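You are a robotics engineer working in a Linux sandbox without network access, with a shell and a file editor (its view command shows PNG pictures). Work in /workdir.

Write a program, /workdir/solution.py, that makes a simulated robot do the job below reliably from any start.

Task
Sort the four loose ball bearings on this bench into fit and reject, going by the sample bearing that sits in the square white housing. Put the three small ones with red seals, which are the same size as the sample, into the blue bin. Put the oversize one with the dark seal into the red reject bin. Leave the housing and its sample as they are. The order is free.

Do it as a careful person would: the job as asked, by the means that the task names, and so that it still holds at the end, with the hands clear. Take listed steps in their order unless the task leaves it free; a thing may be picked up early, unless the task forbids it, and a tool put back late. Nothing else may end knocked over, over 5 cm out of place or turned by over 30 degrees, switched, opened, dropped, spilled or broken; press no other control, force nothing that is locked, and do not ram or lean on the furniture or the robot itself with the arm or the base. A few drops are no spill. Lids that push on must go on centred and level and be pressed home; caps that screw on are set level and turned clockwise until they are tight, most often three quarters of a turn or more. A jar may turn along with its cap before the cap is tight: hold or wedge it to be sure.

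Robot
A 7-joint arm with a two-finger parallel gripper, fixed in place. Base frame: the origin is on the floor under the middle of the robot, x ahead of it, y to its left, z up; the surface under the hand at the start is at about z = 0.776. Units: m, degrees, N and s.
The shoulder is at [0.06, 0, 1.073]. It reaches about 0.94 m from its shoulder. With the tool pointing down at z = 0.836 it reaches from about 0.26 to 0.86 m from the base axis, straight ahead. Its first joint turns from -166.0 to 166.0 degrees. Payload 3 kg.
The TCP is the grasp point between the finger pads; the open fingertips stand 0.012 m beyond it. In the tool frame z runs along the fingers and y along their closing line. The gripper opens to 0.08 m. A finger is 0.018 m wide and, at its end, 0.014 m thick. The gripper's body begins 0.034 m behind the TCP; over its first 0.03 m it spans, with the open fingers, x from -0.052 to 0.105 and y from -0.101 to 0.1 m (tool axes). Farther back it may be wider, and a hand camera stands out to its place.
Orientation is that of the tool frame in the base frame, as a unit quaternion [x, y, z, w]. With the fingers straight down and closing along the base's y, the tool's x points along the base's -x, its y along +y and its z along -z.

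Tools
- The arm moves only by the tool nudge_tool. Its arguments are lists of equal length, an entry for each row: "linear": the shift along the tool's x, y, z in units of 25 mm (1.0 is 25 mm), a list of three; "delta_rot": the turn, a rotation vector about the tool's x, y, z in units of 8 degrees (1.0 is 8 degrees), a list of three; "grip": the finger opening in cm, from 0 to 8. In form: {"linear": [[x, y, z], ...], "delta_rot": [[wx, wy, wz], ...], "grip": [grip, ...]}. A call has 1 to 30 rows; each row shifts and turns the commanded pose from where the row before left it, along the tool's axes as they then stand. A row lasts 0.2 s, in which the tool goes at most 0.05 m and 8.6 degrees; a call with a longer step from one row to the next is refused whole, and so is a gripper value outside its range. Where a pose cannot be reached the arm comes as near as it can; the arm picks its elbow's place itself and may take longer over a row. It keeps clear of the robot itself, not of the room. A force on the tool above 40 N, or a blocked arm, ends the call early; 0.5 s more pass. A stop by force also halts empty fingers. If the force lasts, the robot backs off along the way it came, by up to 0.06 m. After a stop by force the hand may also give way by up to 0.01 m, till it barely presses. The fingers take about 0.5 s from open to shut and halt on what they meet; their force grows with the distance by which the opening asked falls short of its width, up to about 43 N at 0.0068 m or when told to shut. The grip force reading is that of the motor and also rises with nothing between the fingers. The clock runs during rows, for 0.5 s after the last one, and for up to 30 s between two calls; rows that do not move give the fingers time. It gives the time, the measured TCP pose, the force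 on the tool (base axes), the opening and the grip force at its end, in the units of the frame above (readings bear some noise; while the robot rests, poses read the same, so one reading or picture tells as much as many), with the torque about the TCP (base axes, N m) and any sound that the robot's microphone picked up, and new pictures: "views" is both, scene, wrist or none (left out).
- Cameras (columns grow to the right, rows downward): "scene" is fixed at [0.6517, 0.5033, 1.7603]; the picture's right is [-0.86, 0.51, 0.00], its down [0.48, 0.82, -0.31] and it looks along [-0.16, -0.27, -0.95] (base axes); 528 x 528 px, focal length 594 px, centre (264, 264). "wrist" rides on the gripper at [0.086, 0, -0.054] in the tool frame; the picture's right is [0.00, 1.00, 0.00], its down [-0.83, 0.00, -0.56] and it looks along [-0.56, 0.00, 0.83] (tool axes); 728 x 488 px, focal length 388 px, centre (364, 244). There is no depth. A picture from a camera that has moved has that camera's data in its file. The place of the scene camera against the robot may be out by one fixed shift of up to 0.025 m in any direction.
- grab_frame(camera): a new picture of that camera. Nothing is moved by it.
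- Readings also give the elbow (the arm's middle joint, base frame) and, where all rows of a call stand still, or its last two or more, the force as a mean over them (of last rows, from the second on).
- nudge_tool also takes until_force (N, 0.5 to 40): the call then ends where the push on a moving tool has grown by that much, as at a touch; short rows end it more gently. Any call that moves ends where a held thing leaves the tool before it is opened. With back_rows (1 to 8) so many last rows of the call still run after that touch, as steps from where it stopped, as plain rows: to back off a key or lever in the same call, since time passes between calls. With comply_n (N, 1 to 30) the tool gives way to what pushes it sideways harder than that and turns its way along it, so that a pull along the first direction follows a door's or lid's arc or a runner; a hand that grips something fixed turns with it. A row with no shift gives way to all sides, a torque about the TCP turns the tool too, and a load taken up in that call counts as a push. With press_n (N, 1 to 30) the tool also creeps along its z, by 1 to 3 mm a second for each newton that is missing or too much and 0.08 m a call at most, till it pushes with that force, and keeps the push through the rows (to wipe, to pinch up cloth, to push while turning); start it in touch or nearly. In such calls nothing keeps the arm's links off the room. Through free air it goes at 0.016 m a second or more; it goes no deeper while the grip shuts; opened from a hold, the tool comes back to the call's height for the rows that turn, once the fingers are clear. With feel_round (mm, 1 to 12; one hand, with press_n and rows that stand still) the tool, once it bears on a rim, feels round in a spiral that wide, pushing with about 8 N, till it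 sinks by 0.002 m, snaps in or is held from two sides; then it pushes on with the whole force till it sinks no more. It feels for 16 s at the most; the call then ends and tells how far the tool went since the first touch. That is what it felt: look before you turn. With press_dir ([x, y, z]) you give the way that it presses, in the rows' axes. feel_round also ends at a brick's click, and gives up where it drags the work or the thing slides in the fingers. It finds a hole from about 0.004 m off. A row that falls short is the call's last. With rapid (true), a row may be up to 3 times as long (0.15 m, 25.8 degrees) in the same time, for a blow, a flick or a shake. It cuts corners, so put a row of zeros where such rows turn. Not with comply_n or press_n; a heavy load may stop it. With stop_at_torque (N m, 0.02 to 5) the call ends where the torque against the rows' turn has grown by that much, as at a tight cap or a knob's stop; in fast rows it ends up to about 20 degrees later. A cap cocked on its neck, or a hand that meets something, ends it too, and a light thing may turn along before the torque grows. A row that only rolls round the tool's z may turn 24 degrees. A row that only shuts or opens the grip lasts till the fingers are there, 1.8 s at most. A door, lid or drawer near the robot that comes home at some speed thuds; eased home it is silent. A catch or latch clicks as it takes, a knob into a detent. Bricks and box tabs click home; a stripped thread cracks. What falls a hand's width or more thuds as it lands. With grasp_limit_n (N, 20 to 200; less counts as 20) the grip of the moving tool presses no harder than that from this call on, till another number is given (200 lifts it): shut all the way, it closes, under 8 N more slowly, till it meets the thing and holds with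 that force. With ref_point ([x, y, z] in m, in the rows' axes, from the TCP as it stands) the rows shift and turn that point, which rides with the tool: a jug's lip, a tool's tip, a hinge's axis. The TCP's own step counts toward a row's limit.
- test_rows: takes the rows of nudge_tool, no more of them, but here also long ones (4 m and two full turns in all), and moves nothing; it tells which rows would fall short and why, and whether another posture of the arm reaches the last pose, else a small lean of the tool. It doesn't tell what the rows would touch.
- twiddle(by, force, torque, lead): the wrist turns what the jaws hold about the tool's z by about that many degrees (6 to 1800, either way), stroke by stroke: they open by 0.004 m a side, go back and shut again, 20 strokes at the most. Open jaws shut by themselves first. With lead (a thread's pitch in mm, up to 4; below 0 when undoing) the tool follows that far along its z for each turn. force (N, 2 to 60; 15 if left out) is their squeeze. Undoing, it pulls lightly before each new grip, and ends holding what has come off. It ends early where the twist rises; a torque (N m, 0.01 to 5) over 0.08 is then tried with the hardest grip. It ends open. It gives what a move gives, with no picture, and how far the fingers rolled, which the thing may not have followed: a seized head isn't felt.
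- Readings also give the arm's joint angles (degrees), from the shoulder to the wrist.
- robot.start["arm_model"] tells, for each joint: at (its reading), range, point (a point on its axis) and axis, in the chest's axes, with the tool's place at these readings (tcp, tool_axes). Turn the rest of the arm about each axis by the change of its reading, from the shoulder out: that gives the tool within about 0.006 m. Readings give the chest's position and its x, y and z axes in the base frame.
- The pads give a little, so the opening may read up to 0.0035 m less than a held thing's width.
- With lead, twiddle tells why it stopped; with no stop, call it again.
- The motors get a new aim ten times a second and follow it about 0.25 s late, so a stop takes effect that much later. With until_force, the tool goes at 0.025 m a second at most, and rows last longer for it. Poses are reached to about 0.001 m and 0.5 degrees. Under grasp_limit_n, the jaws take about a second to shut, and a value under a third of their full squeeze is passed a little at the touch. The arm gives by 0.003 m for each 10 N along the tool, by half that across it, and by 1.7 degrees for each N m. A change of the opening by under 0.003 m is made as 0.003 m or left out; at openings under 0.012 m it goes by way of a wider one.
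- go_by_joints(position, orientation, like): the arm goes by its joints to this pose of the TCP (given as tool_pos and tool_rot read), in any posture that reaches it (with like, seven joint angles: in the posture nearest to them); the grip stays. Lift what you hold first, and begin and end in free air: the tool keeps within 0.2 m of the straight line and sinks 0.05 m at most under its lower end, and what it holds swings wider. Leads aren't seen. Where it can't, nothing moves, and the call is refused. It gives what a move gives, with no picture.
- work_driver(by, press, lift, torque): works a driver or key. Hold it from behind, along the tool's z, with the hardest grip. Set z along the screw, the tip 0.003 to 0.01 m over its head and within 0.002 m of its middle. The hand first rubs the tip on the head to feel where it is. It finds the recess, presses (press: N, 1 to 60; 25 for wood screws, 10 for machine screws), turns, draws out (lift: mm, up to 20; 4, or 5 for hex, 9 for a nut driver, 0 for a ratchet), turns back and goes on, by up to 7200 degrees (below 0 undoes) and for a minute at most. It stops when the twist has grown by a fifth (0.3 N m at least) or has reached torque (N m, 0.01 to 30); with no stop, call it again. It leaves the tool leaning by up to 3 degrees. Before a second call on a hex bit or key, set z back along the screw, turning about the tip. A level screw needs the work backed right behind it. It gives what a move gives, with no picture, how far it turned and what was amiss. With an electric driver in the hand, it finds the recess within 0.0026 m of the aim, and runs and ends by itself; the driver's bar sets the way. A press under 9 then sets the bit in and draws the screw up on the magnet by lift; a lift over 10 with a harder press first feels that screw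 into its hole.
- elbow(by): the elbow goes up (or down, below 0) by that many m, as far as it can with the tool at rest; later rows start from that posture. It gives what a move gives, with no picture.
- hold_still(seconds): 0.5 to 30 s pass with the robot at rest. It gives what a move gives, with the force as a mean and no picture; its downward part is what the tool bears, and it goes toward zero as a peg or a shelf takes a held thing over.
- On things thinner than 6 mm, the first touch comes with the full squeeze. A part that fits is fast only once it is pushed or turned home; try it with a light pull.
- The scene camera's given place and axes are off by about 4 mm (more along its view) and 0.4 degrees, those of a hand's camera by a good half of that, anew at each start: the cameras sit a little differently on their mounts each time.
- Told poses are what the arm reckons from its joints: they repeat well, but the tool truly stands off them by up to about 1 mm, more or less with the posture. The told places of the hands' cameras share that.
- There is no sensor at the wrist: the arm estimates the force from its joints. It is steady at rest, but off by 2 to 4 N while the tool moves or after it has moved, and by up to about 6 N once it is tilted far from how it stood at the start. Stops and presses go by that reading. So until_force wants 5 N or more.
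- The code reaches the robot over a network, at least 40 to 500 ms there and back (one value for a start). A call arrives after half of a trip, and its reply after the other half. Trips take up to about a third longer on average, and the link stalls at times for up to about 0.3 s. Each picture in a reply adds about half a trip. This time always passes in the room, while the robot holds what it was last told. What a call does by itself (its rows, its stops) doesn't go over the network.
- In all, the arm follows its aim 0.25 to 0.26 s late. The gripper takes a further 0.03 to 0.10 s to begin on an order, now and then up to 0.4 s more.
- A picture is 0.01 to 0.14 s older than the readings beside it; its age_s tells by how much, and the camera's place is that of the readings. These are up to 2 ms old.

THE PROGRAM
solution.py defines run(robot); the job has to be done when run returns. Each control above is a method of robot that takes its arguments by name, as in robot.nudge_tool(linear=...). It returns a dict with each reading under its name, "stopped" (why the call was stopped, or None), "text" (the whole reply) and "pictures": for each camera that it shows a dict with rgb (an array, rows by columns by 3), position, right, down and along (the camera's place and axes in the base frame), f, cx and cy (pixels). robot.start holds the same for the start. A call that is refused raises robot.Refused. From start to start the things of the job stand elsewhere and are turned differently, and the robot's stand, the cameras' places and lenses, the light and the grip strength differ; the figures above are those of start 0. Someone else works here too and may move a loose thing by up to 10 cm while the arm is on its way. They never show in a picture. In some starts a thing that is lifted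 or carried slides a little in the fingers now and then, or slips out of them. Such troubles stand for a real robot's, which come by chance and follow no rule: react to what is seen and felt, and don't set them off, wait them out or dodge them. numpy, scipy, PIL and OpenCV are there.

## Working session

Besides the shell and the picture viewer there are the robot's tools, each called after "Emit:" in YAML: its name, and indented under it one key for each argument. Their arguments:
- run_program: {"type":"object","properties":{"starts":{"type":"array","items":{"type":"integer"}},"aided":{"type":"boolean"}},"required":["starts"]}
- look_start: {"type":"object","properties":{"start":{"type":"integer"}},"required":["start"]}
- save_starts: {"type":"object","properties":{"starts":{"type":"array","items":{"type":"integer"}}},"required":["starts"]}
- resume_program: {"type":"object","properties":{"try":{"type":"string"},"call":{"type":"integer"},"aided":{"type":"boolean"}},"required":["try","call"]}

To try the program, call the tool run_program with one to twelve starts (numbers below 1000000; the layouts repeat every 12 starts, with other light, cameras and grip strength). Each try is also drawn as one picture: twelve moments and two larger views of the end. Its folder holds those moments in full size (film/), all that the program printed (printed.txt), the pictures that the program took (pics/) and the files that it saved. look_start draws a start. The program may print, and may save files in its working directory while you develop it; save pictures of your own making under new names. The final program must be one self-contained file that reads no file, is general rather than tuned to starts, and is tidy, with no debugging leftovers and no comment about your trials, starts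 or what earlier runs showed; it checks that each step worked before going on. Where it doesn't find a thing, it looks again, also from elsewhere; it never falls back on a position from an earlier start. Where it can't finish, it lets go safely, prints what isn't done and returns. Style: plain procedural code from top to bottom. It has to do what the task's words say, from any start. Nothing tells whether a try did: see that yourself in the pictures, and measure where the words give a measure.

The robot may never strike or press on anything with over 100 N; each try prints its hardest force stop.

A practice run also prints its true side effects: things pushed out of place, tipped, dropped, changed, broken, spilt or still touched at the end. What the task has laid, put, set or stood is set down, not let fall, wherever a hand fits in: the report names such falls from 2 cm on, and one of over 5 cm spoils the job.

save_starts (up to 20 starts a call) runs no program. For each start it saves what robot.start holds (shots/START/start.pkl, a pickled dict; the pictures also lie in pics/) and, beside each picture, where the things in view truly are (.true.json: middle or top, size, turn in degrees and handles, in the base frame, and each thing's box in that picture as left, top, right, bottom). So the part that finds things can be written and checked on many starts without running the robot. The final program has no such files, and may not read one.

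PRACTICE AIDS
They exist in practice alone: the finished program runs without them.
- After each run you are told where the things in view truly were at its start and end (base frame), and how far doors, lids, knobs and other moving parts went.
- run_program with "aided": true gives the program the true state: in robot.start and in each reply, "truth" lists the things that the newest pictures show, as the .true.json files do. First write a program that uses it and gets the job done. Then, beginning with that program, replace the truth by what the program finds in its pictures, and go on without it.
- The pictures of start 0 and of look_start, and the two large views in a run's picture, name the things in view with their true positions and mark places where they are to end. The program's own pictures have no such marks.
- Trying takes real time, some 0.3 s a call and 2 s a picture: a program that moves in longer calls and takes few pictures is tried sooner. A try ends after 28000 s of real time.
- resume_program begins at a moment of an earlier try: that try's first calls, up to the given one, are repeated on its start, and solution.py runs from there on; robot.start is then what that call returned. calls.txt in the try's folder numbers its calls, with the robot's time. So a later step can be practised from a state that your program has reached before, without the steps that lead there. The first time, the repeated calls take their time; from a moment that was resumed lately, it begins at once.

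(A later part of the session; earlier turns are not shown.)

```bash
cd /workdir/dev; cat build.sh; wc -l p*.py dbg.py; cat p0_head.py dbg.py p1_vision.py
```

```text
cd /workdir/dev; cat p0_head.py dbg.py p1_vision.py p2_plan.py p3_move.py ${1:-p4_job.py} > sol.py
   41 p0_head.py
  284 p1_vision.py
  371 p2_plan.py
   62 p3_move.py
  274 p4_job.py
    7 dbg.py
 1039 total
"""Sort four ball bearings: the three small ones into the blue bin, the oversize one into the red bin.

Lengths are metres and angles degrees, in the base frame unless said otherwise.
A pose is (x, y, z, yaw, pitch, roll): fingers straight down and closing along y at zero angles,
pitch about the closing line, roll about the tool's x.
"""
import itertools

import cv2
import numpy as np
from scipy.optimize import minimize
from scipy.spatial.transform import Rotation

# ---------------------------------------------------------------- shapes of the things

TABLE = 0.776
BIN_FLOOR = TABLE + 0.003

# radii: of the bore, the seal's inner and outer edge, and the outside.  steel: the mix of log colours that is
# higher on the rings than on the seal.  offset: from the middle to the grasp point (the large one is taken by
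# its wall).  open, width, release: finger openings to go round it, holding it and letting it go.
BEARINGS = {
    "small": {"radii": (0.010, 0.0133, 0.0196, 0.0235), "height": 0.014, "bin": "blue", "count": 3,
              "steel": (-0.6, 1, 0), "offset": 0.0, "open": 0.066, "width": 0.0455, "release": 0.054},
    "large": {"radii": (0.0175, 0.0222, 0.0313, 0.036), "height": 0.017, "bin": "red", "count": 1,
              "steel": (2.5, 1, -2.5), "offset": 0.0258, "open": 0.036, "width": 0.0195, "release": 0.027},
}
# Half sizes of the wall; the lip stands 3 mm outside it and its inner face lies 3 mm inside.
BINS = {
    "blue": {"half": (0.096, 0.076), "rim": TABLE + 0.068, "channel": 2},
    "red": {"half": (0.066, 0.051), "rim": TABLE + 0.060, "channel": 0},
}
RING_CONTRAST = 0.2   # least contrast of a seal against its rings
HOUSING_HALF, HOUSING_TOP, SAMPLE_TOP = 0.04, TABLE + 0.024, TABLE + 0.036

# The bench in its own frame: origin in the middle of the top, y along the T-slots, x away from the robot.
BENCH_HALF = (0.28, 0.45)
SLOTS = (-0.14, 0.0, 0.14)
FOOT_RADIUS = 0.075
TAPPING_ARMS = (((-0.21, -0.36), 44.0), ((-0.21, 0.36), 31.0))   # column and heading of the beam

DEBUG=[0]
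np.set_printoptions(suppress=True,linewidth=200)
def dbg(*a):
    with open("log.txt","a") as f: print(*a,file=f)
def keep(name,what):
    import pickle
    with open(name+".pkl","ab") as f: pickle.dump(what,f)
# ---------------------------------------------------------------- pictures

def turned(xy, angle):
    xy, a = np.asarray(xy, float), np.radians(angle)
    return np.stack([xy[..., 0] * np.cos(a) - xy[..., 1] * np.sin(a),
                     xy[..., 0] * np.sin(a) + xy[..., 1] * np.cos(a)], -1)


def from_frame(frame, xy):
    return turned(xy, frame[2]) + frame[:2]


def to_frame(frame, xy):
    return turned(np.asarray(xy, float) - frame[:2], -frame[2])


def box_distance(xy, half):
    d = np.abs(xy) - half
    return np.linalg.norm(np.maximum(d, 0), axis=-1) + np.minimum(d.max(-1), 0)


def circle(count):
    return turned([1.0, 0.0], np.arange(count) * 360 / count)


def grid(*axes):
    return np.stack(np.meshgrid(*axes, indexing="ij"), -1)


def camera_shift(pic):
    """Shift of the wrist camera on its mount (right, down, along), from where the open pads show."""
    grey = np.log(cv2.GaussianBlur(pic["rgb"].mean(2).astype(np.float32), (0, 0), 1.2) + 10)
    edges = (((200, 113), (232, 169)), ((226, 170), (202, 214)))   # pad outline, from the picture's centre
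    steps, found = np.arange(-36, 37), []
    for side in (-1, 1):
        score = 0
        for a, b in np.array(edges, float):
            outward = np.array([b[1] - a[1], a[0] - b[0]]) * 2.5 / np.linalg.norm(b - a)
            for p in np.linspace(a, b, 24)[2:-2]:
                light, dark = (cv2.getRectSubPix(grey, (73, 73), (pic["cx"] + side * u - 0.5, pic["cy"] + v - 0.5))
                               for u, v in (p + outward, p - outward))
                score = score + np.tanh(2 * (light - dark))
        row, col = np.unravel_index(score.argmax(), score.shape)
        if score[row, col] < 12:
            return np.zeros(3)
        found.append((steps[col], steps[row]))
    (left_u, left_v), (right_u, right_v) = found
    depth = 0.084
    along = (right_u - left_u) / 2 / 222 * depth
    return np.array([-(left_u + right_u) / 2 * depth / pic["f"],
                     (165 * along - (left_v + right_v) / 2 * depth) / pic["f"], along])


def prepared(pic, shift=(0, 0, 0)):
    """The picture with its camera's place corrected and its colours as logarithms."""
    axes = np.array([pic["right"], pic["down"], pic["along"]], float)
    return {"eye": np.asarray(pic["position"], float) + np.asarray(shift) @ axes, "axes": axes,
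            "f": pic["f"], "centre": np.array([pic["cx"], pic["cy"]]) - 0.5,
            "log": np.log(pic["rgb"].astype(np.float32) + 8)}


def pixels(pic, xy, z):
    xy = np.asarray(xy, float)
    d = (np.concatenate([xy, np.broadcast_to(z, xy.shape[:-1])[..., None]], -1) - pic["eye"]) @ pic["axes"].T
    return np.where(d[..., 2:] > 0.02, pic["centre"] + pic["f"] * d[..., :2] / np.maximum(d[..., 2:], 0.02), -9)


def on_plane(pic, uv, z):
    ray = (uv - pic["centre"]) / pic["f"] @ pic["axes"][:2] + pic["axes"][2]
    return pic["eye"][:2] + ray[..., :2] * ((z - pic["eye"][2]) / np.minimum(ray[..., 2], -1e-3))[..., None]


def sample(pic, xy, z):
    """Log colours at a table (rows, columns, 2) of places at height z; NaN outside the picture."""
    uv = pixels(pic, xy, z).astype(np.float32)
    return cv2.remap(pic["log"], uv, None, cv2.INTER_LINEAR, borderValue=(np.nan,) * 3)


def blank(pic, points):
    """Blank out the part of the picture that the hull of these points hides."""
    hull = cv2.convexHull(np.rint(pixels(pic, points[:, :2], points[:, 2])).astype(np.int32))
    hidden = cv2.fillConvexPoly(np.zeros(pic["log"].shape[:2], np.uint8), hull, 1)
    pic["log"][cv2.dilate(hidden, np.ones((25, 25), np.uint8)) > 0] = np.nan


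def find_bench(pics):
    """The bench's frame (x, y, yaw) from its three T-slots and the tapping arms' feet, or None."""
    places = grid(np.arange(-1.1, 1.1, 0.003), np.arange(-1.1, 1.1, 0.003))
    points = []
    for pic in pics:
        grey = np.nan_to_num(sample(pic, places, TABLE)[..., 1], nan=0.0)
        dark = cv2.morphologyEx(grey, cv2.MORPH_BLACKHAT, np.ones((9, 9), np.uint8))
        points.append(places[(dark > 0.6) & (grey > 0)])
    points = np.concatenate(points)
    best = (0, 0, 0)
    for yaw in np.arange(-180, 180, 0.5):
        counts = np.histogram(turned(points, -yaw)[:, 0], 300, (0.1, 1.3))[0]
        counts = np.convolve(counts, np.ones(3), "same")
        lines = np.sqrt(np.maximum(counts - np.convolve(counts, np.ones(21) / 21, "same"), 0))
        comb = lines[:-70] + lines[35:-35] + lines[70:]
        best = max(best, (comb.max(), yaw, 0.242 + 0.004 * comb.argmax()))
    strength, yaw, across = best
    if strength < 25:
        return None
    for band in (0.016, 0.012, 0.01):
        local = turned(points, -yaw) - (across, 0)
        off = local[:, 0] - np.clip(np.round(local[:, 0] / SLOTS[2]), -1, 1) * SLOTS[2]
        near = np.abs(off) < band
        slope, shift = np.polyfit(local[near, 1], off[near], 1)
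        yaw, across = yaw - np.degrees(slope), across + shift
    along = np.arange(-0.8, 0.8, 0.002)
    middles = np.stack([np.full_like(along, across), along], -1)[:, None]
    ring = np.concatenate([circle(36)] * 2)
    feet = np.repeat([column for column, _ in TAPPING_ARMS], 36, axis=0)
    score = -3 * np.array([np.mean(np.abs(local[near, 1] - y) > BENCH_HALF[1] + 0.02) for y in along])
    score -= score.max()
    for pic in pics:
        inner, outer = (sample(pic, turned(middles + feet + ring * r, yaw), TABLE + 0.008)[..., 1]
                        for r in (FOOT_RADIUS - 0.008, FOOT_RADIUS + 0.008))
        score += np.nan_to_num(np.clip(outer - inner, -0.5, 0.5) * (inner < 4.3)).mean(1)
    score = np.convolve(score, np.ones(5) / 5, "same")
    if DEBUG: DEBUG.append((strength, score.max(), score[np.abs(along - along[score.argmax()]) > 0.04].max()))
    if score.max() < 0.04:
        return None
    return np.array([*turned([across, along[score.argmax()]], yaw), yaw])


def seal_contrast(kind, inner, seal, outer):
    """How well log colours on the inner ring, the seal and the outer ring suit a bearing."""
    def redness(c):
        return c[..., 0] - c[..., 1]
    darker = np.minimum(inner[..., 1], outer[..., 1]) - seal[..., 1]
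    redder = redness(seal) - np.maximum(redness(inner), redness(outer))
    if kind == "small":
        return np.nan_to_num(np.minimum(np.maximum(darker, 0) + redder, 6 * redder), nan=-1)
    steel = BEARINGS[kind]["steel"]
    duller = np.minimum(inner @ steel, outer @ steel) - seal @ steel
    return np.nan_to_num(np.maximum(darker, duller) - 4 * np.maximum(redder - 0.05, 0), nan=-1)


def face_radii(kind):
    r = np.array(BEARINGS[kind]["radii"])
    return (r[:-1] + r[1:]) / 2


def fit_ring(pic, kind, xy, z, free_height=False):
    """Centre the seal's two edges on the picture; gives the face's middle and the contrast all round it."""
    ring, (_, r_in, r_out, _) = circle(48), BEARINGS[kind]["radii"]
    step = max(0.0008, 0.8 * np.linalg.norm(pic["eye"] - (*xy, z)) / pic["f"])
    radii = np.array([r_in - step, r_in + step, r_out + step, r_out - step])

    def middle(v):
        height = z + (v[2] if free_height else 0)
        return pic["eye"][:2] + (xy + v[:2] - pic["eye"][:2]) * (pic["eye"][2] - height) / (pic["eye"][2] - z), height

    def cost(v):
        centre, height = middle(v)
        c = sample(pic, centre + radii[:, None, None] * ring, height) @ BEARINGS[kind]["steel"]
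        return -np.nan_to_num(np.tanh(1.5 * (c[0::2] - c[1::2]))).mean()

    simplex = np.vstack([np.zeros(3), np.diag([0.001, 0.001, 0.003])])
    n = 3 if free_height else 2
    v = minimize(cost, np.zeros(n), method="Nelder-Mead",
                 options={"initial_simplex": simplex[:n + 1, :n], "xatol": 1e-4, "fatol": 1e-3}).x
    centre, height = middle(v)
    contrast = seal_contrast(kind, *sample(pic, centre + face_radii(kind)[:, None, None] * ring, height))
    return np.array([*centre, height]), np.percentile(contrast, 35)


def find_rings(pic, kind, z, frame, half):
    """Bearing faces at about height z in a rectangle of a frame, the clearest first."""
    cell = 0.0015
    places = from_frame(frame, grid(*(np.arange(-h - 0.04, h + 0.04, cell) for h in half)))
    top = sample(pic, places, z)
    sectors = []
    for direction in circle(20):
        shifted = (cv2.warpAffine(top, np.float32([[1, 0, -d[1]], [0, 1, -d[0]]]), top.shape[1::-1],
                                  borderValue=(np.nan,) * 3) for d in np.outer(face_radii(kind), direction) / cell)
        sectors.append(seal_contrast(kind, *shifted))
    score = np.partition(np.array(sectors), 7, axis=0)[7]
    peaks = np.argwhere((score > 0.03) & (score == cv2.dilate(score, np.ones((21, 21), np.uint8))))
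    found = []
    for row, col in sorted(peaks, key=lambda p: -score[p[0], p[1]])[:10]:
        middle, contrast = fit_ring(pic, kind, places[row, col], z)
        if contrast > RING_CONTRAST and all(np.linalg.norm(middle[:2] - f) > 0.02 for f, _ in found):
            found.append((middle[:2], contrast))
    return sorted(found, key=lambda f: -f[1])


def housing_outline(pic, face):
    """Strength and frame of a square outline round a bearing's face."""
    centre = on_plane(pic, pixels(pic, face[:2], face[2]), SAMPLE_TOP)
    yaws, t = np.arange(0, 90, 2.0), np.linspace(-0.033, 0.033, 12)
    sides = []
    for side in range(4):
        strengths = []
        for half in HOUSING_HALF + np.array([-0.002, 0, 0.002]):
            inner, outer = (sample(pic, centre + turned(np.stack([np.full(12, half + d), t], -1),
                                                        yaws[:, None] + 90 * side), HOUSING_TOP) for d in (-0.002, 0.002))
            step = np.nan_to_num(outer - inner)
            strengths.append(np.abs(np.median(step[..., 1], 1)) + 3 * np.abs(np.median(step[..., 0] - step[..., 1], 1)))
        sides.append(np.max(strengths, 0))
    strength = np.sort(np.minimum(sides, 0.5), 0)[:3].mean(0)
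    return strength.max(), np.array([*centre, yaws[strength.argmax()]])


def bin_outline(pic, name, bench):
    """Pixels round the largest patch of the bin's colour on the bench, and at which of them the view ends."""
    spec = BINS[name]
    colour = cv2.GaussianBlur(pic["log"][..., spec["channel"]] - pic["log"][..., 1], (0, 0), 0.8)
    rows, cols = colour.shape
    uv = grid(np.arange(rows), np.arange(cols))[..., ::-1]
    on_bench = box_distance(to_frame(bench, on_plane(pic, uv, TABLE + 0.03)), BENCH_HALF) < 0.12
    mask = cv2.morphologyEx(((colour > 0.36) & on_bench).astype(np.uint8), cv2.MORPH_OPEN, np.ones((3, 3), np.uint8))
    patches = [c[:, 0] for c in cv2.findContours(mask, cv2.RETR_EXTERNAL, cv2.CHAIN_APPROX_NONE)[0]]
    areas = [cv2.contourArea(on_plane(pic, c, spec["rim"]).astype(np.float32)) for c in patches]
    if not patches or max(areas) < 0.003:
        return None, None
    outline = patches[int(np.argmax(areas))]
    hull = cv2.convexHull(outline)   # a box has no dents in its outline: those are glare or things in front
    outline = outline[[cv2.pointPolygonTest(hull, point, True) < 4 for point in outline.tolist()]]
    outline = outline[::max(1, len(outline) // 200)]
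    visible = cv2.erode((on_bench & ~np.isnan(colour)).astype(np.uint8), np.ones((5, 5), np.uint8), borderValue=0)
    return outline.astype(float), visible[outline[:, 1], outline[:, 0]] == 0


def find_bin(pic, name, bench, last=None):
    """The bin's frame, by laying the outline of a box on that of its colour; None if it is not seen."""
    spec, (outline, cut) = BINS[name], bin_outline(pic, name, bench)
    if outline is None or cut.all():
        return None
    levels = np.linspace(TABLE, spec["rim"], 6)
    rays = np.array([on_plane(pic, outline, z) for z in levels]).astype(np.float32)
    lip = np.where(levels == spec["rim"], 0.003, 0.0005)[:, None]

    def gaps(frames):
        frames = np.asarray(frames)[..., None, None, :]
        return (box_distance(turned(rays - frames[..., :2], -frames[..., 2]), spec["half"]) - lip).min(-2)

    def cost(frames, scale):
        g = gaps(frames) / scale
        misfit = np.where(g > 0, np.minimum(g * g, 4 + g), np.minimum(g * g, 1) * ~cut).mean(-1)
        if last is None:
            return misfit
        change = np.asarray(frames) - last
        return misfit + 0.1 * np.linalg.norm(change[..., :2], axis=-1) + 0.0002 * np.abs((change[..., 2] + 90) % 180 - 90)

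    middle = (rays[3].min(0) + rays[3].max(0)) / 2
    steps = np.arange(-0.06, 0.061, 0.012)
    frames = (grid(steps, steps, np.arange(0, 180, 7.5)) + (*middle, 0)).reshape(-1, 3)
    starts = list(frames[np.argsort(cost(frames, 0.012))[:3]]) + ([] if last is None else [last])
    fits = []
    for frame in starts:
        for scale in (0.008, 0.003):
            fit = minimize(cost, frame, (scale,), "Nelder-Mead", options={
                "initial_simplex": frame + np.vstack([np.zeros(3), np.diag([scale, scale, 400 * scale])]),
                "xatol": 1e-3, "fatol": 1e-4})
            frame = fit.x
        fits.append((fit.fun, tuple(frame)))
    frame = np.array(min(fits)[1])
    g = gaps(frame)
    if DEBUG: DEBUG.append((np.mean(np.abs(g[~cut]) < 0.003), np.mean(g > 0.005)))
    return frame if np.mean(np.abs(g[~cut]) < 0.003) > 0.4 and np.mean(g > 0.005) < 0.2 else None



def rim_in_view(pic, name, frame):
    """The share of the bin's rim that lies within the picture."""
    rim = circle(40) / np.abs(circle(40)).max(1, keepdims=True) * BINS[name]["half"]
    uv = pixels(pic, from_frame(frame, rim), BINS[name]["rim"])
    return np.mean(((uv > 0) & (uv < pic["log"].shape[1::-1])).all(1))


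def find_clutter(pic, world):
    """Height map of the dark things on the bench, such as a rag, that the fingers should keep off."""
    places = grid(*[np.arange(-MAP_HALF, MAP_HALF + 1) / 1000] * 2) + world["bench"][:2]
    local, light = to_frame(world["bench"], places), sample(pic, places, TABLE + 0.012).max(-1)
    open_top = (box_distance(local, BENCH_HALF) < -0.02) & (np.abs(local[..., :1] - SLOTS).min(-1) > 0.014)
    open_top &= pixels(pic, places, TABLE + 0.012)[..., 1] < pic["centre"][1] + 95   # lower down are the fingers
    for bearing in world["bearings"]:
        open_top &= np.linalg.norm(places - bearing["face"][:2], axis=-1) > BEARINGS[bearing["kind"]]["radii"][3] + 0.012
    dark = (open_top & (light < np.nanmedian(light[open_top]) - 0.7)).astype(np.uint8)
    dark = cv2.morphologyEx(dark, cv2.MORPH_OPEN, np.ones((5, 5), np.uint8))
    return cv2.dilate(dark, cv2.getStructuringElement(cv2.MORPH_ELLIPSE, (31, 31))) * np.float32(TABLE + 0.04)
```

```bash
cd /workdir/dev; cat p2_plan.py p3_move.py
```

```text
# ---------------------------------------------------------------- shape of the robot

SHOULDER = np.array([0.06, 0.0])
LINKS = ((0, 0.333, 0), (0, 0, -90), (0, 0.316, 90), (0.0825, 0, 90), (-0.0825, 0.384, -90), (0, 0, 90), (0.088, 0, 90))
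JOINT_SIGN = np.array([1, 1, 1, -1, 1, -1, 1])
JOINT_LOW = np.array([-164, -99, -164, 30, -164, -33, -209])   # the elbow is straight at 27
JOINT_HIGH = np.array([164, 99, 164, 174, 164, 179, 119])
FINGERS_DOWN = np.diag([-1.0, 1.0, -1.0])
CAMERA_IN_TOOL = np.array([0.086, 0.0, -0.055])

# Spheres round the arm (link, x, y, z, radius) and round wrist and hand (tool frame).
ARM = np.array([
    (2, 0, 0, -0.16, 0.062), (2, 0, 0, -0.1, 0.06), (2, 0.04, 0.03, -0.04, 0.06), (2, 0.0825, 0.02, 0, 0.057),
    (2, 0.0825, 0.06, 0, 0.057), (3, 0, 0, 0.02, 0.057), (3, 0, 0, 0.06, 0.057), (3, -0.04, 0.04, 0.03, 0.06),
    (3, -0.0825, 0.09, 0, 0.06), (4, 0, 0, -0.24, 0.058), (4, 0, 0.015, -0.2, 0.056), (4, 0, 0.05, -0.165, 0.046),
    (4, 0, 0.075, -0.125, 0.042), (4, 0, 0.088, -0.085, 0.04), (4, 0, 0.088, -0.045, 0.044), (4, 0, 0.086, 0, 0.048),
    (4, 0, 0.045, 0, 0.05), (5, 0, 0, 0.008, 0.053), (5, 0.045, 0.012, 0.005, 0.053)])
WRIST = np.array(
    [(0, 0, z, 0.047) for z in (-0.245, -0.215, -0.185, -0.155, -0.13)]
    + [(0, y, z, 0.03) for y in (-0.08, -0.04, 0, 0.04, 0.08) for z in (-0.052, -0.088)]
    + [(0, -0.06, -0.128, 0.034), (0.092, 0, -0.063, 0.023), (-0.037, 0, -0.063, 0.028),
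       (0, -0.048, -0.008, 0.024), (0, 0.048, -0.008, 0.024)])
# Points on the hand's body, on the block at its back and on the camera with its strut.
HAND = np.array(
    [(x, y, -0.034) for x in (-0.0175, 0.0175) for y in np.linspace(-0.097, 0.097, 19)]
    + [(s * x, y, z) for s in (-1, 1) for x, z in ((0.0195, -0.048), (0.022, -0.07), (0.025, -0.1))
       for y in np.linspace(-0.101, 0.101, 9)]
    + [(0, y, z) for y in (-0.101, 0.101) for z in (-0.038, -0.06)]
    + [(x, y, -0.044) for x in (-0.052, -0.042, -0.032) for y in (-0.016, 0, 0.016)]
    + [(-0.052, y, z) for y in (-0.016, 0.016) for z in (-0.062, -0.08)]
    + [(x, y, z) for x, z in ((0.075, -0.058), (0.085, -0.052), (0.096, -0.045), (0.103, -0.056), (0.11, -0.067))
       for y in (-0.014, 0, 0.014)]
    + [(x, 0, -0.061 - 0.4 * (0.08 - x)) for x in (0.035, 0.045, 0.055, 0.065)]
    + [(*(0.046 * d), z) for d in circle(8) for z in (-0.105, -0.14)])


def hand_points(opening):
    finger = ((0, 0.009, 0.012), (0.014, 0.009, 0.012), (0.014, 0.009, -0.007), (0.02, 0.01, -0.015),
              (0.026, 0.0105, -0.023), (0.026, 0.0105, -0.033))
    return np.vstack([HAND, [(a * x, b * (opening / 2 + y), z) for y, x, z in finger for a in (-1, 1) for b in (-1, 1)]])


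def tool_axes(poses):
    angles = np.asarray(poses, float)[..., 3:]
    matrix = Rotation.from_euler("ZYX", angles.reshape(-1, 3), degrees=True).as_matrix()
    return matrix.reshape(angles.shape + (3,)) @ FINGERS_DOWN


def in_base(poses, points):
    return points @ np.swapaxes(tool_axes(poses), -1, -2) + np.asarray(poses)[..., None, :3]


def heading(xy):
    return np.degrees(np.arctan2(xy[1] - SHOULDER[1], xy[0] - SHOULDER[0]))


def pose_of(state):
    """The measured pose, its yaw counted the way the last joint is wound."""
    angles = Rotation.from_matrix(Rotation.from_quat(state["tool_rot"]).as_matrix() @ FINGERS_DOWN).as_euler("ZYX", True)
    wound = heading(state["tool_pos"]) - state["joint angles"][6]
    angles[0] = wound + (angles[0] - wound + 180) % 360 - 180
    return np.array([*state["tool_pos"], *angles])


def link_frames(joints):
    """Frames of the seven links and of the tool, for rows of joint angles."""
    angles = np.radians(joints * JOINT_SIGN + (0, 0, 0, 0, 0, 180, 0))
    frame = np.eye(4)
    frame[:3, 3] = (*SHOULDER, 0.74)
    frames = []
    for (a, d, twist), c, s in zip(LINKS, np.cos(angles).T, np.sin(angles).T):
        ct, st = np.cos(np.radians(twist)), np.sin(np.radians(twist))
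        step = np.tile([[0, 0, 0, a], [0, 0, -st, -st * d], [0, 0, ct, ct * d], [0, 0, 0, 1]], (len(joints), 1, 1))
        step[:, :3, 0] = np.stack([c, s * ct, s * st], -1)
        step[:, :3, 1] = np.stack([-s, c * ct, c * st], -1)
        frame = frame @ step
        frames.append(frame)
    frames.append(frame @ [[-1, 0, 0, 0], [0, -1, 0, 0], [0, 0, 1, 0.207], [0, 0, 0, 1]])
    return np.stack(frames, 1)


def follow(joints, paths):
    """Joint angles and link frames along paths (path, step, pose), moving the joints least, as the arm does."""
    joints = np.tile(np.asarray(joints, float), (len(paths), 1))
    all_joints, all_frames, frames = [], [], link_frames(joints)
    for position, axes in zip(np.swapaxes(paths[..., :3], 0, 1), np.swapaxes(tool_axes(paths), 0, 1)):
        for _ in range(2):
            tool, spin = frames[:, 7, :3], frames[:, :7, :3, 2] * JOINT_SIGN[:, None]
            error = np.hstack([position - tool[..., 3], np.cross(tool[..., :3], axes, axis=1).sum(2) / 2])
            rates = np.concatenate([np.cross(spin, tool[:, None, :, 3] - frames[:, :7, :3, 3]), spin], -1)
            solved = np.linalg.solve(np.swapaxes(rates, 1, 2) @ rates + 2e-5 * np.eye(6), error[..., None])
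            joints = joints + np.clip(np.degrees((rates @ solved)[..., 0]), -20, 20)
            frames = link_frames(joints)
        all_joints.append(joints)
        all_frames.append(frames)
    return np.stack(all_joints, 1), np.stack(all_frames, 1)


# ---------------------------------------------------------------- room to move

MAP_HALF = 700          # the height maps have millimetre cells round the bench's middle
TIP_GAP = 0.003         # kept between the fingertips and the bench
TRAVEL = BINS["blue"]["rim"] + 0.022   # lowest point of hand and load on the way
OVER_BEAMS = 1.25       # tool height at which the fingers pass over the tapping arms
LEAST_ROOM = 0.010      # to the tapping arms


def overhead(bench):
    """Tapping arms and camera pole as upright prisms: two ends of the axis, radius, bottom, top."""
    prisms = [((-0.165, 0.175), (-0.165, 0.175), 0.025, 0.74, 2.5)]
    for column, angle in TAPPING_ARMS if bench is not None else ():
        foot, start, hose, elbow = from_frame(bench, column + turned([(0, 0), (0, -0.003), (0.35, -0.01), (0.56, -0.003)], angle))
        prisms += [(start, elbow, 0.053, 1.024, 1.205), (hose, elbow, 0.06, 1.15, 1.5),
                   (foot, foot, 0.038, TABLE, 1.03), (foot, foot, 0.047, TABLE, 0.865)]
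    return prisms


def room(bench, centres, radii):
    """Least gap between a set of spheres (last axis but one) and the things overhead."""
    least = np.inf
    for a, b, radius, bottom, top in overhead(bench):
        axis, x, y = np.subtract(b, a), centres[..., 0] - a[0], centres[..., 1] - a[1]
        t = np.clip((x * axis[0] + y * axis[1]) / max(axis @ axis, 1e-9), 0, 1)
        side = np.hypot(x - t * axis[0], y - t * axis[1]) - radius
        height = np.maximum(bottom - centres[..., 2], centres[..., 2] - top)
        gap = np.hypot(np.maximum(side, 0), np.maximum(height, 0)) + np.minimum(np.maximum(side, height), 0)
        least = np.minimum(least, (gap - radii).min(-1))
    return least


def wrist_room(bench, poses):
    return room(bench, in_base(poses, WRIST[:, :3]), WRIST[:, 3])


def crowding(gap):
    return np.where(gap < LEAST_ROOM, 1000, 0) + 400 * np.maximum(0.03 - gap, 0)


def cells(world, xy):
    index = np.clip(np.rint((xy - world["bench"][:2]) * 1000).astype(np.int32) + MAP_HALF, 0, 2 * MAP_HALF)
    return index[..., 0], index[..., 1]


def height_map(world, margin, gap, without=None):
    """How low a point may go over each place, with a margin beside things and a gap above them."""
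    heights = np.full((2 * MAP_HALF + 1,) * 2, TABLE + gap, np.float32)

    def draw(outline, z):
        cv2.fillConvexPoly(heights, np.stack(cells(world, outline)[::-1], -1), z + gap)

    def rectangle(frame, half):
        return from_frame(frame, np.array([(1, 1), (-1, 1), (-1, -1), (1, -1)]) * half)

    for column, _ in TAPPING_ARMS:
        draw(from_frame(world["bench"], column) + (FOOT_RADIUS + margin) * circle(24), TABLE + 0.022)
    if world["housing"] is not None:
        draw(rectangle(world["housing"], HOUSING_HALF + margin + 0.004), HOUSING_TOP)
        draw(world["housing"][:2] + (0.028 + margin) * circle(24), SAMPLE_TOP + 0.004)
    for name, frame in world["bins"].items():
        draw(rectangle(frame, np.add(BINS[name]["half"], 0.003 + margin)), BINS[name]["rim"])
        draw(rectangle(frame, np.add(BINS[name]["half"], -0.003 - margin)), BIN_FLOOR)
    for bearing in world["bearings"]:
        if bearing is not without:
            disc = np.zeros_like(heights)
            outline = bearing["face"][:2] + (BEARINGS[bearing["kind"]]["radii"][3] + margin) * circle(24)
            cv2.fillConvexPoly(disc, np.stack(cells(world, outline)[::-1], -1), bearing["face"][2] + gap)
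            heights = np.maximum(heights, disc)
    return heights


def steps(routes, length=0.03, angle=7.0):
    """Routes (route, waypoint, pose) cut into short steps."""
    parts = []
    for a, b in zip(np.swapaxes(routes, 0, 1), np.swapaxes(routes, 0, 1)[1:]):
        count = max(np.linalg.norm((b - a)[:, :3], axis=1).max() / length, np.abs(b - a)[:, 3:].sum(1).max() / angle)
        parts.append(np.swapaxes(np.linspace(a, b, int(count) + 2)[1:], 0, 1))
    return np.concatenate(parts, 1)


def route_costs(world, joints, routes, points, heights, shun):
    """Cost of each route (1000 or more if it cannot be gone) and the joint angles at its end."""
    paths = steps(routes)
    angles, frames = follow(joints, paths)
    links = frames[:, :, ARM[:, 0].astype(int), :3]
    spheres = np.einsum("...sij,sj->...si", links[..., :3], ARM[:, 1:4]) + links[..., 3]
    gaps = np.minimum(room(world["bench"], spheres, ARM[:, 4]), wrist_room(world["bench"], paths))
    leaving = np.logical_and.accumulate(np.diff(gaps, axis=1, prepend=gaps[:, :1]) > -0.001, axis=1)
    gaps = np.where(leaving & (np.arange(gaps.shape[1]) < gaps.shape[1] - 1), np.maximum(gaps, 0.03), gaps)
    play = np.minimum(angles - JOINT_LOW, JOINT_HIGH - angles)[:, 1:].min((1, 2), initial=99)
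    cost = crowding(gaps.min(1)) + np.where(play < 7, 1000, 0) + 0.4 * np.maximum(20 - play, 0)
    cost += 1000 * (np.linalg.norm(frames[:, :, 7, :3, 3] - paths[..., :3], axis=-1).max(1) > 0.003)
    undersides = spheres[..., 9:, None, :] + ARM[9:, 4, None, None] * [(*(0.7 * d), -1) for d in circle(4)]
    for cloud in (in_base(paths, points), undersides.reshape(*paths.shape[:2], -1, 3)):
        sunk = (heights[cells(world, cloud[..., :2])] - cloud[..., 2]).max(2)
        cost += 1000 * (sunk > np.maximum(sunk[:, :1], 0) + 0.0005).any(1)
    for frame, half in shun:
        cost += 250 * np.clip(0.045 - box_distance(to_frame(frame, paths[..., :2]), half), 0, 0.06).max(1)
    legs = np.diff(routes, axis=1)
    cost += np.maximum(np.linalg.norm(legs[..., :3], axis=-1) * 4, np.abs(legs[..., 3:]).sum(-1) / 60).sum(1)
    return cost, angles[:, -1]


def plan_route(world, joints, head, tails, tail_costs, points, without=None, shun=()):
    """The best way from the waypoints of head to those of one of the tails, straight or by a via point."""
    if not len(tails):
        return None
    heights = height_map(world, 0.002, 0.0, without)
    start, goals = head[-1], tails[:, 0]
    vias = from_frame(world["bench"], [(0.02, 0.14), (0.06, 0.04), (-0.06, 0.0), (-0.14, 0.08), (0.1, 0.2), (-0.14, -0.08)])
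    middles = [[]]
    for via in vias:
        before, between, after = np.tile(start, (len(goals), 1)), (start + goals) / 2, goals.copy()
        before[:, :2] = between[:, :2] = after[:, :2] = via
        middles += [[between], [before, after]]
        if start[2] < goals[0, 2] - 0.1:   # out from under a beam, straightening on the way, and only then up
            middles += [[np.hstack([before[:, :3], after[:, 3:]]), after]]
    best = None
    for middle in middles:
        routes = np.concatenate([np.tile(head, (len(goals), 1, 1)), *(m[:, None] for m in middle), tails], 1)
        cost, ends = route_costs(world, joints, routes, points, heights, shun)
        total = cost + tail_costs
        i = total.argmin()
        if total[i] < (1000 if best is None else best["cost"]):
            best = {"cost": total[i], "route": routes[i], "joints": ends[i], "choice": i, "way": cost[i]}
        if best is not None and best["cost"] < tail_costs.min() + 6:
            break
    return best


def spread(poses, costs, count):
    """Indices of the cheapest poses, no two of them turned alike."""
    chosen, open_ = [], costs < 1000
    while open_.any() and len(chosen) < count:
        chosen.append(np.flatnonzero(open_)[costs[open_].argmin()])
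        open_ &= (np.abs(poses[:, 3:] - poses[chosen[-1], 3:]) > (14, 4, 7)).any(1)
    return np.array(chosen, int)


def raised(poses, points):
    """The poses lifted to travel height."""
    lifted = np.array(poses, float)
    lifted[..., 2] += np.maximum(TRAVEL - in_base(poses, points)[..., 2].min(-1), 0)
    return lifted


def hovers(world, poses, points):
    """Where to hover over each pose; under a beam the hand leans further while it is up."""
    plain, leaning = raised(poses, points), poses.copy()
    leaning[:, 4:] *= 1 + 10 / np.maximum(np.hypot(*poses[:, 4:].T), 10)[:, None]
    leaning = raised(leaning, points)
    gap, gap_leaning = wrist_room(world["bench"], plain), wrist_room(world["bench"], leaning)
    lean = (gap < 0.02) & (gap_leaning > gap)
    return np.where(lean[:, None], leaning, plain), np.minimum(np.where(lean, gap_leaning, gap), wrist_room(world["bench"], poses))


def within_reach(poses):
    """Whether the wrist's middle can lie near enough to the shoulder."""
    back = -tool_axes(poses)[..., 2]
    reach = poses[:, :3] + 0.207 * back - (*SHOULDER, 1.073)
    along = np.sum(reach * back, 1)
    return np.hypot(along, np.sqrt(np.sum(reach * reach, 1) - along ** 2) - 0.088) < 0.715


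def orientations(xy, pitches, rolls):
    yaws = 10 * np.round(heading(xy) / 10) + np.arange(-100, 201, 10)
    return np.array([(0, 0, 0, *angles) for angles in itertools.product(yaws, pitches, rolls)], float)


def grasp_poses(world, bearing, turns, side):
    """Poses that take the bearing as deep as things allow, and the height of pad that then lies on it."""
    spec, poses = BEARINGS[bearing["kind"]], turns.copy()
    lean = 0.004 * np.sin(np.radians(poses[:, 4])) * (spec["offset"] > 0)
    poses[:, :2] = bearing["face"][:2] + turned(np.stack([lean, np.full(len(poses), side * spec["offset"])], -1), poses[:, 3])
    poses[:, 2] = 0
    cloud = in_base(poses, hand_points(spec["open"]))
    heights = np.maximum(height_map(world, 0.004, TIP_GAP, bearing), bearing["face"][2] - spec["height"] + TIP_GAP)
    poses[:, 2] = (heights[cells(world, cloud[..., :2])] - cloud[..., 2]).max(1)
    tips = in_base(poses, np.array([[(x, y * spec["width"] / 2, 0.012) for x in (-0.009, 0.009)] for y in (-1, 1)]).reshape(4, 3))
    return poses, bearing["face"][2] - tips[..., 2].reshape(-1, 2, 2).min(2).max(1)


def load_points(bearing, grasp):
    """The bearing's middle and its edges in the frame of the tool that takes it at this pose."""
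    spec, (x, y, top) = BEARINGS[bearing["kind"]], bearing["face"]
    edges = [(*((x, y) + spec["radii"][3] * d), z) for d in circle(20) for z in (top, top - spec["height"])]
    return (np.array([(x, y, top - spec["height"] / 2)] + edges) - grasp[:3]) @ tool_axes(grasp)


def plan_grasp(world, joints, start, bearing, side, failed):
    """Route to the hover pose and down round the bearing. Grasps like the failed ones come last."""
    spec = BEARINGS[bearing["kind"]]
    pitches = np.arange(-25, 36 if spec["offset"] else 46, 5)
    turns = orientations(bearing["face"], pitches, (-14, -7, 0, 7, 14) if bearing["bin"] else (0,))
    poses, overlap = grasp_poses(world, bearing, turns, side)
    points = hand_points(spec["open"])
    above = raised(poses, np.vstack([points, (0, 0, 0.016)]))
    cost = crowding(np.minimum(wrist_room(world["bench"], poses), wrist_room(world["bench"], above)))
    cost += 1000 * (overlap < 0.006) + 1000 * ~within_reach(poses) + 3000 * (spec["height"] - TIP_GAP - overlap)
    cost += 0.15 * np.abs(poses[:, 4]) + 0.004 * poses[:, 4] ** 2 + 0.3 * np.abs(poses[:, 5])
    cloud = in_base(poses, points)
    cost += np.minimum(3 * (world["clutter"][cells(world, cloud[..., :2])] > cloud[..., 2]).sum(1), 20)
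    roomy = (height_map(world, 0.012, 0.0, bearing)[cells(world, cloud[..., :2])] < cloud[..., 2]).all(1)
    cost += 4 * ~roomy
    for pose in failed:
        if np.linalg.norm(pose[:2] - bearing["face"][:2]) < 0.04:
            cost += 15 * (np.abs(poses[:, 3] - pose[3]) < 35)
    chosen = spread(poses, cost + np.abs(poses[:, 3] - start[3]) / 60, 40)
    tails = np.stack([above, poses], 1)[chosen]
    return plan_route(world, joints, start[None], tails, cost[chosen], points, bearing)


def plan_place(world, joints, head, bearing, load, margin=0.004):
    """Route from the waypoints of head to a free spot in the bearing's bin, as near its floor as the rim allows."""
    spec = BEARINGS[bearing["kind"]]
    frame, half = world["bins"][spec["bin"]], np.array(BINS[spec["bin"]]["half"])
    points = np.vstack([hand_points(spec["release"]), load])
    turns = orientations(frame, np.arange(-42, 43, 6), (-20, -14, -10, -6, 0, 6, 10, 14, 20))
    cloud = in_base(turns, points)
    middle = cloud[:, -len(load)]
    bearing_tilt = np.degrees(np.arccos(np.clip((cloud[:, -2, 2] - cloud[:, -1, 2]) / spec["height"], -1, 1)))
    turn_cost = 0.08 * bearing_tilt + 0.003 * bearing_tilt ** 2 + 0.06 * np.abs(turns[:, 4:]).sum(1)
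    turn_cost += np.abs(turns[:, 3] - head[-1][3]) / 40
    offsets = np.rint((cloud - middle[:, None])[..., :2] * 1000).astype(np.int32) @ (2 * MAP_HALF + 1, 1)
    maps = [height_map(world, m, 0.0025, bearing).ravel() for m in (margin, margin + 0.004)]
    free = np.maximum(half - spec["radii"][3] - margin - 0.005, 0)
    poses, costs, falls = [], [], []
    for local in grid(np.linspace(-1, 1, 11), np.linspace(-1, 1, 7)).reshape(-1, 2) * free:
        spot = from_frame(frame, local)
        index = offsets + np.dot(cells(world, spot), (2 * MAP_HALF + 1, 1))
        z, z_roomy = ((heights.take(index, mode="clip") - cloud[..., 2]).max(1) for heights in maps)
        fall = z + middle[:, 2] - BIN_FLOOR - spec["height"] / 2
        cost = turn_cost + 700 * np.maximum(fall - 0.007, 0) + 800 * np.maximum(fall - 0.016, 0) + 1000 * (fall > 0.043)
        cost += np.minimum(300 * (z_roomy - z), 3) + (30 * (free[0] - abs(local[0])) if spec["count"] > 1 else 0)
        for other in world["bearings"]:
            if other is not bearing:
                gap = np.linalg.norm(other["face"][:2] - spot) - spec["radii"][3] - BEARINGS[other["kind"]]["radii"][3]
                cost += 25 * (gap < 0.005) + 300 * np.clip(0.012 - gap, 0, 0.012)
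        poses.append(np.column_stack([spot - middle[:, :2], z, turns[:, 3:]]))
        costs.append(cost)
        falls.append(fall)
    poses, costs = np.array(poses), np.array(costs)
    gaps = np.full(costs.shape, -1.0)
    gaps[costs < 1000] = room(world["bench"], in_base(poses[costs < 1000], WRIST[:3, :3]), WRIST[:3, 3])
    best = (costs + crowding(gaps)).argsort(0)[:2], np.arange(len(turns))
    poses, costs, falls = poses[best].reshape(-1, 6), costs[best].ravel(), np.array(falls)[best].ravel()
    above, gaps = hovers(world, poses, points)
    costs += 1000 * ~within_reach(poses)
    chosen = spread(poses, costs + crowding(gaps), 40)
    shun = [(f, BINS[name]["half"]) for name, f in world["bins"].items() if name != spec["bin"]]
    shun += [(world["housing"], (HOUSING_HALF,) * 2)] if world["housing"] is not None else []
    plan = plan_route(world, joints, head, np.stack([above, poses], 1)[chosen], costs[chosen], points, bearing, shun)
    return plan and dict(plan, fall=falls[chosen[plan["choice"]]])


def plan_job(world, joints, start, bearing, failed):
    """The grasp after which the bearing can also be put in its bin, or None."""
    options = []
    for side in (1, -1) if BEARINGS[bearing["kind"]]["offset"] else (0,):
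        avoid = list(failed)
        for _ in range(3):
            grasp = plan_grasp(world, joints, start, bearing, side, avoid)
            if grasp is None:
                break
            down = grasp["route"][-1]
            place = plan_place(world, grasp["joints"], grasp["route"][:-3:-1], bearing, load_points(bearing, down))
            if place is not None:
                options.append(dict(grasp, side=side, total=grasp["cost"] + place["cost"], place=place))
                break
            avoid.append(down)
    return min(options, key=lambda o: o["total"], default=None)


# ---------------------------------------------------------------- moving and looking

# Places to look from, in the bench's frame: x, y, z, yaw, pitch.
LOOKOUTS = ((-0.08, 0.08, OVER_BEAMS, 0, 15), (0.03, 0.17, 1.04, 0, 15), (-0.13, 0.02, 1.06, 0, 30),
            (0.0, 0.06, 0.96, -60, 0), (0.03, 0.2, 1.0, 70, 15))


WIDE = 0.08


def go(arm, waypoints, opening, **options):
    """Go through the waypoints in straight legs, resting at the corners; False if the arm was stopped."""
    path = pose_of(arm["state"])[None]
    for waypoint in waypoints:
        path = np.vstack([path, steps(np.array([[path[-1], waypoint]]))[0], waypoint])
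    axes = tool_axes(path)
    linear = np.einsum("nij,ni->nj", axes[:-1], np.diff(path[:, :3], axis=0))[:-1] / 0.025
    turns = Rotation.from_matrix(np.swapaxes(axes[:-1], 1, 2) @ axes[1:]).as_rotvec(degrees=True)[:-1] / 8
    for i in range(0, len(linear), 30):
        rows = linear[i:i + 30]
        arm["state"] = arm["robot"].nudge_tool(linear=rows.tolist(), delta_rot=turns[i:i + 30].tolist(),
                                               grip=[100 * opening] * len(rows), **options)
        if arm["state"]["stopped"]:
            if DEBUG: dbg("  STOP t%.1f" % arm["state"]["t"], arm["state"]["stopped"][:75], arm["state"]["tool_pos"], arm["state"]["ft_force"])
            return False
    return True


def set_grip(arm, opening):
    arm["state"] = arm["robot"].nudge_tool(linear=[[0, 0, 0]], delta_rot=[[0, 0, 0]], grip=[100 * opening])


def look(arm, camera="wrist"):
    pic = arm["robot"].grab_frame(camera=camera)["pictures"][camera]
    return prepared(pic, arm["shift"] * (camera == "wrist"))


def lookout_pose(bench, lookout):
    x, y, z, yaw, pitch = lookout
    return np.array([*from_frame(bench, (x, y)), z, bench[2] + yaw, pitch, 0])


def travel(arm, world, pose):
    """Take the empty hand to a pose in free air; False if it did not get there."""
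    here = pose_of(arm["state"])
    if np.all(np.abs(here - pose) < (0.004, 0.004, 0.004, 1, 1, 1)):
        return True
    clear = raised(here, hand_points(arm["state"]["grip_width"]))
    if clear[2] > here[2] + 0.01:
        go(arm, [clear], arm["state"]["grip_width"], until_force=10)
    plan = plan_route(world, arm["state"]["joint angles"], pose_of(arm["state"])[None], pose[None, None], np.zeros(1),
                      hand_points(WIDE))
    if DEBUG and plan is None: dbg("  no travel plan", np.round(pose, 2)); keep("travel", (dict(world, clutter=None), arm["state"]["joint angles"], pose_of(arm["state"]), pose))
    return plan is not None and go(arm, plan["route"][1:], WIDE)


def postures(pose):
    """Joint angles for a pose high over the bench, with the elbow swung more and more to either side."""
    for swing in (0, 30, -30, 60, -60):
        guess = (heading(pose) + swing, -10, -swing, 110, 0, 85, heading(pose) - pose[3])
        yield follow(guess, np.tile(pose, (1, 8, 1)))[0][0, -1]
```

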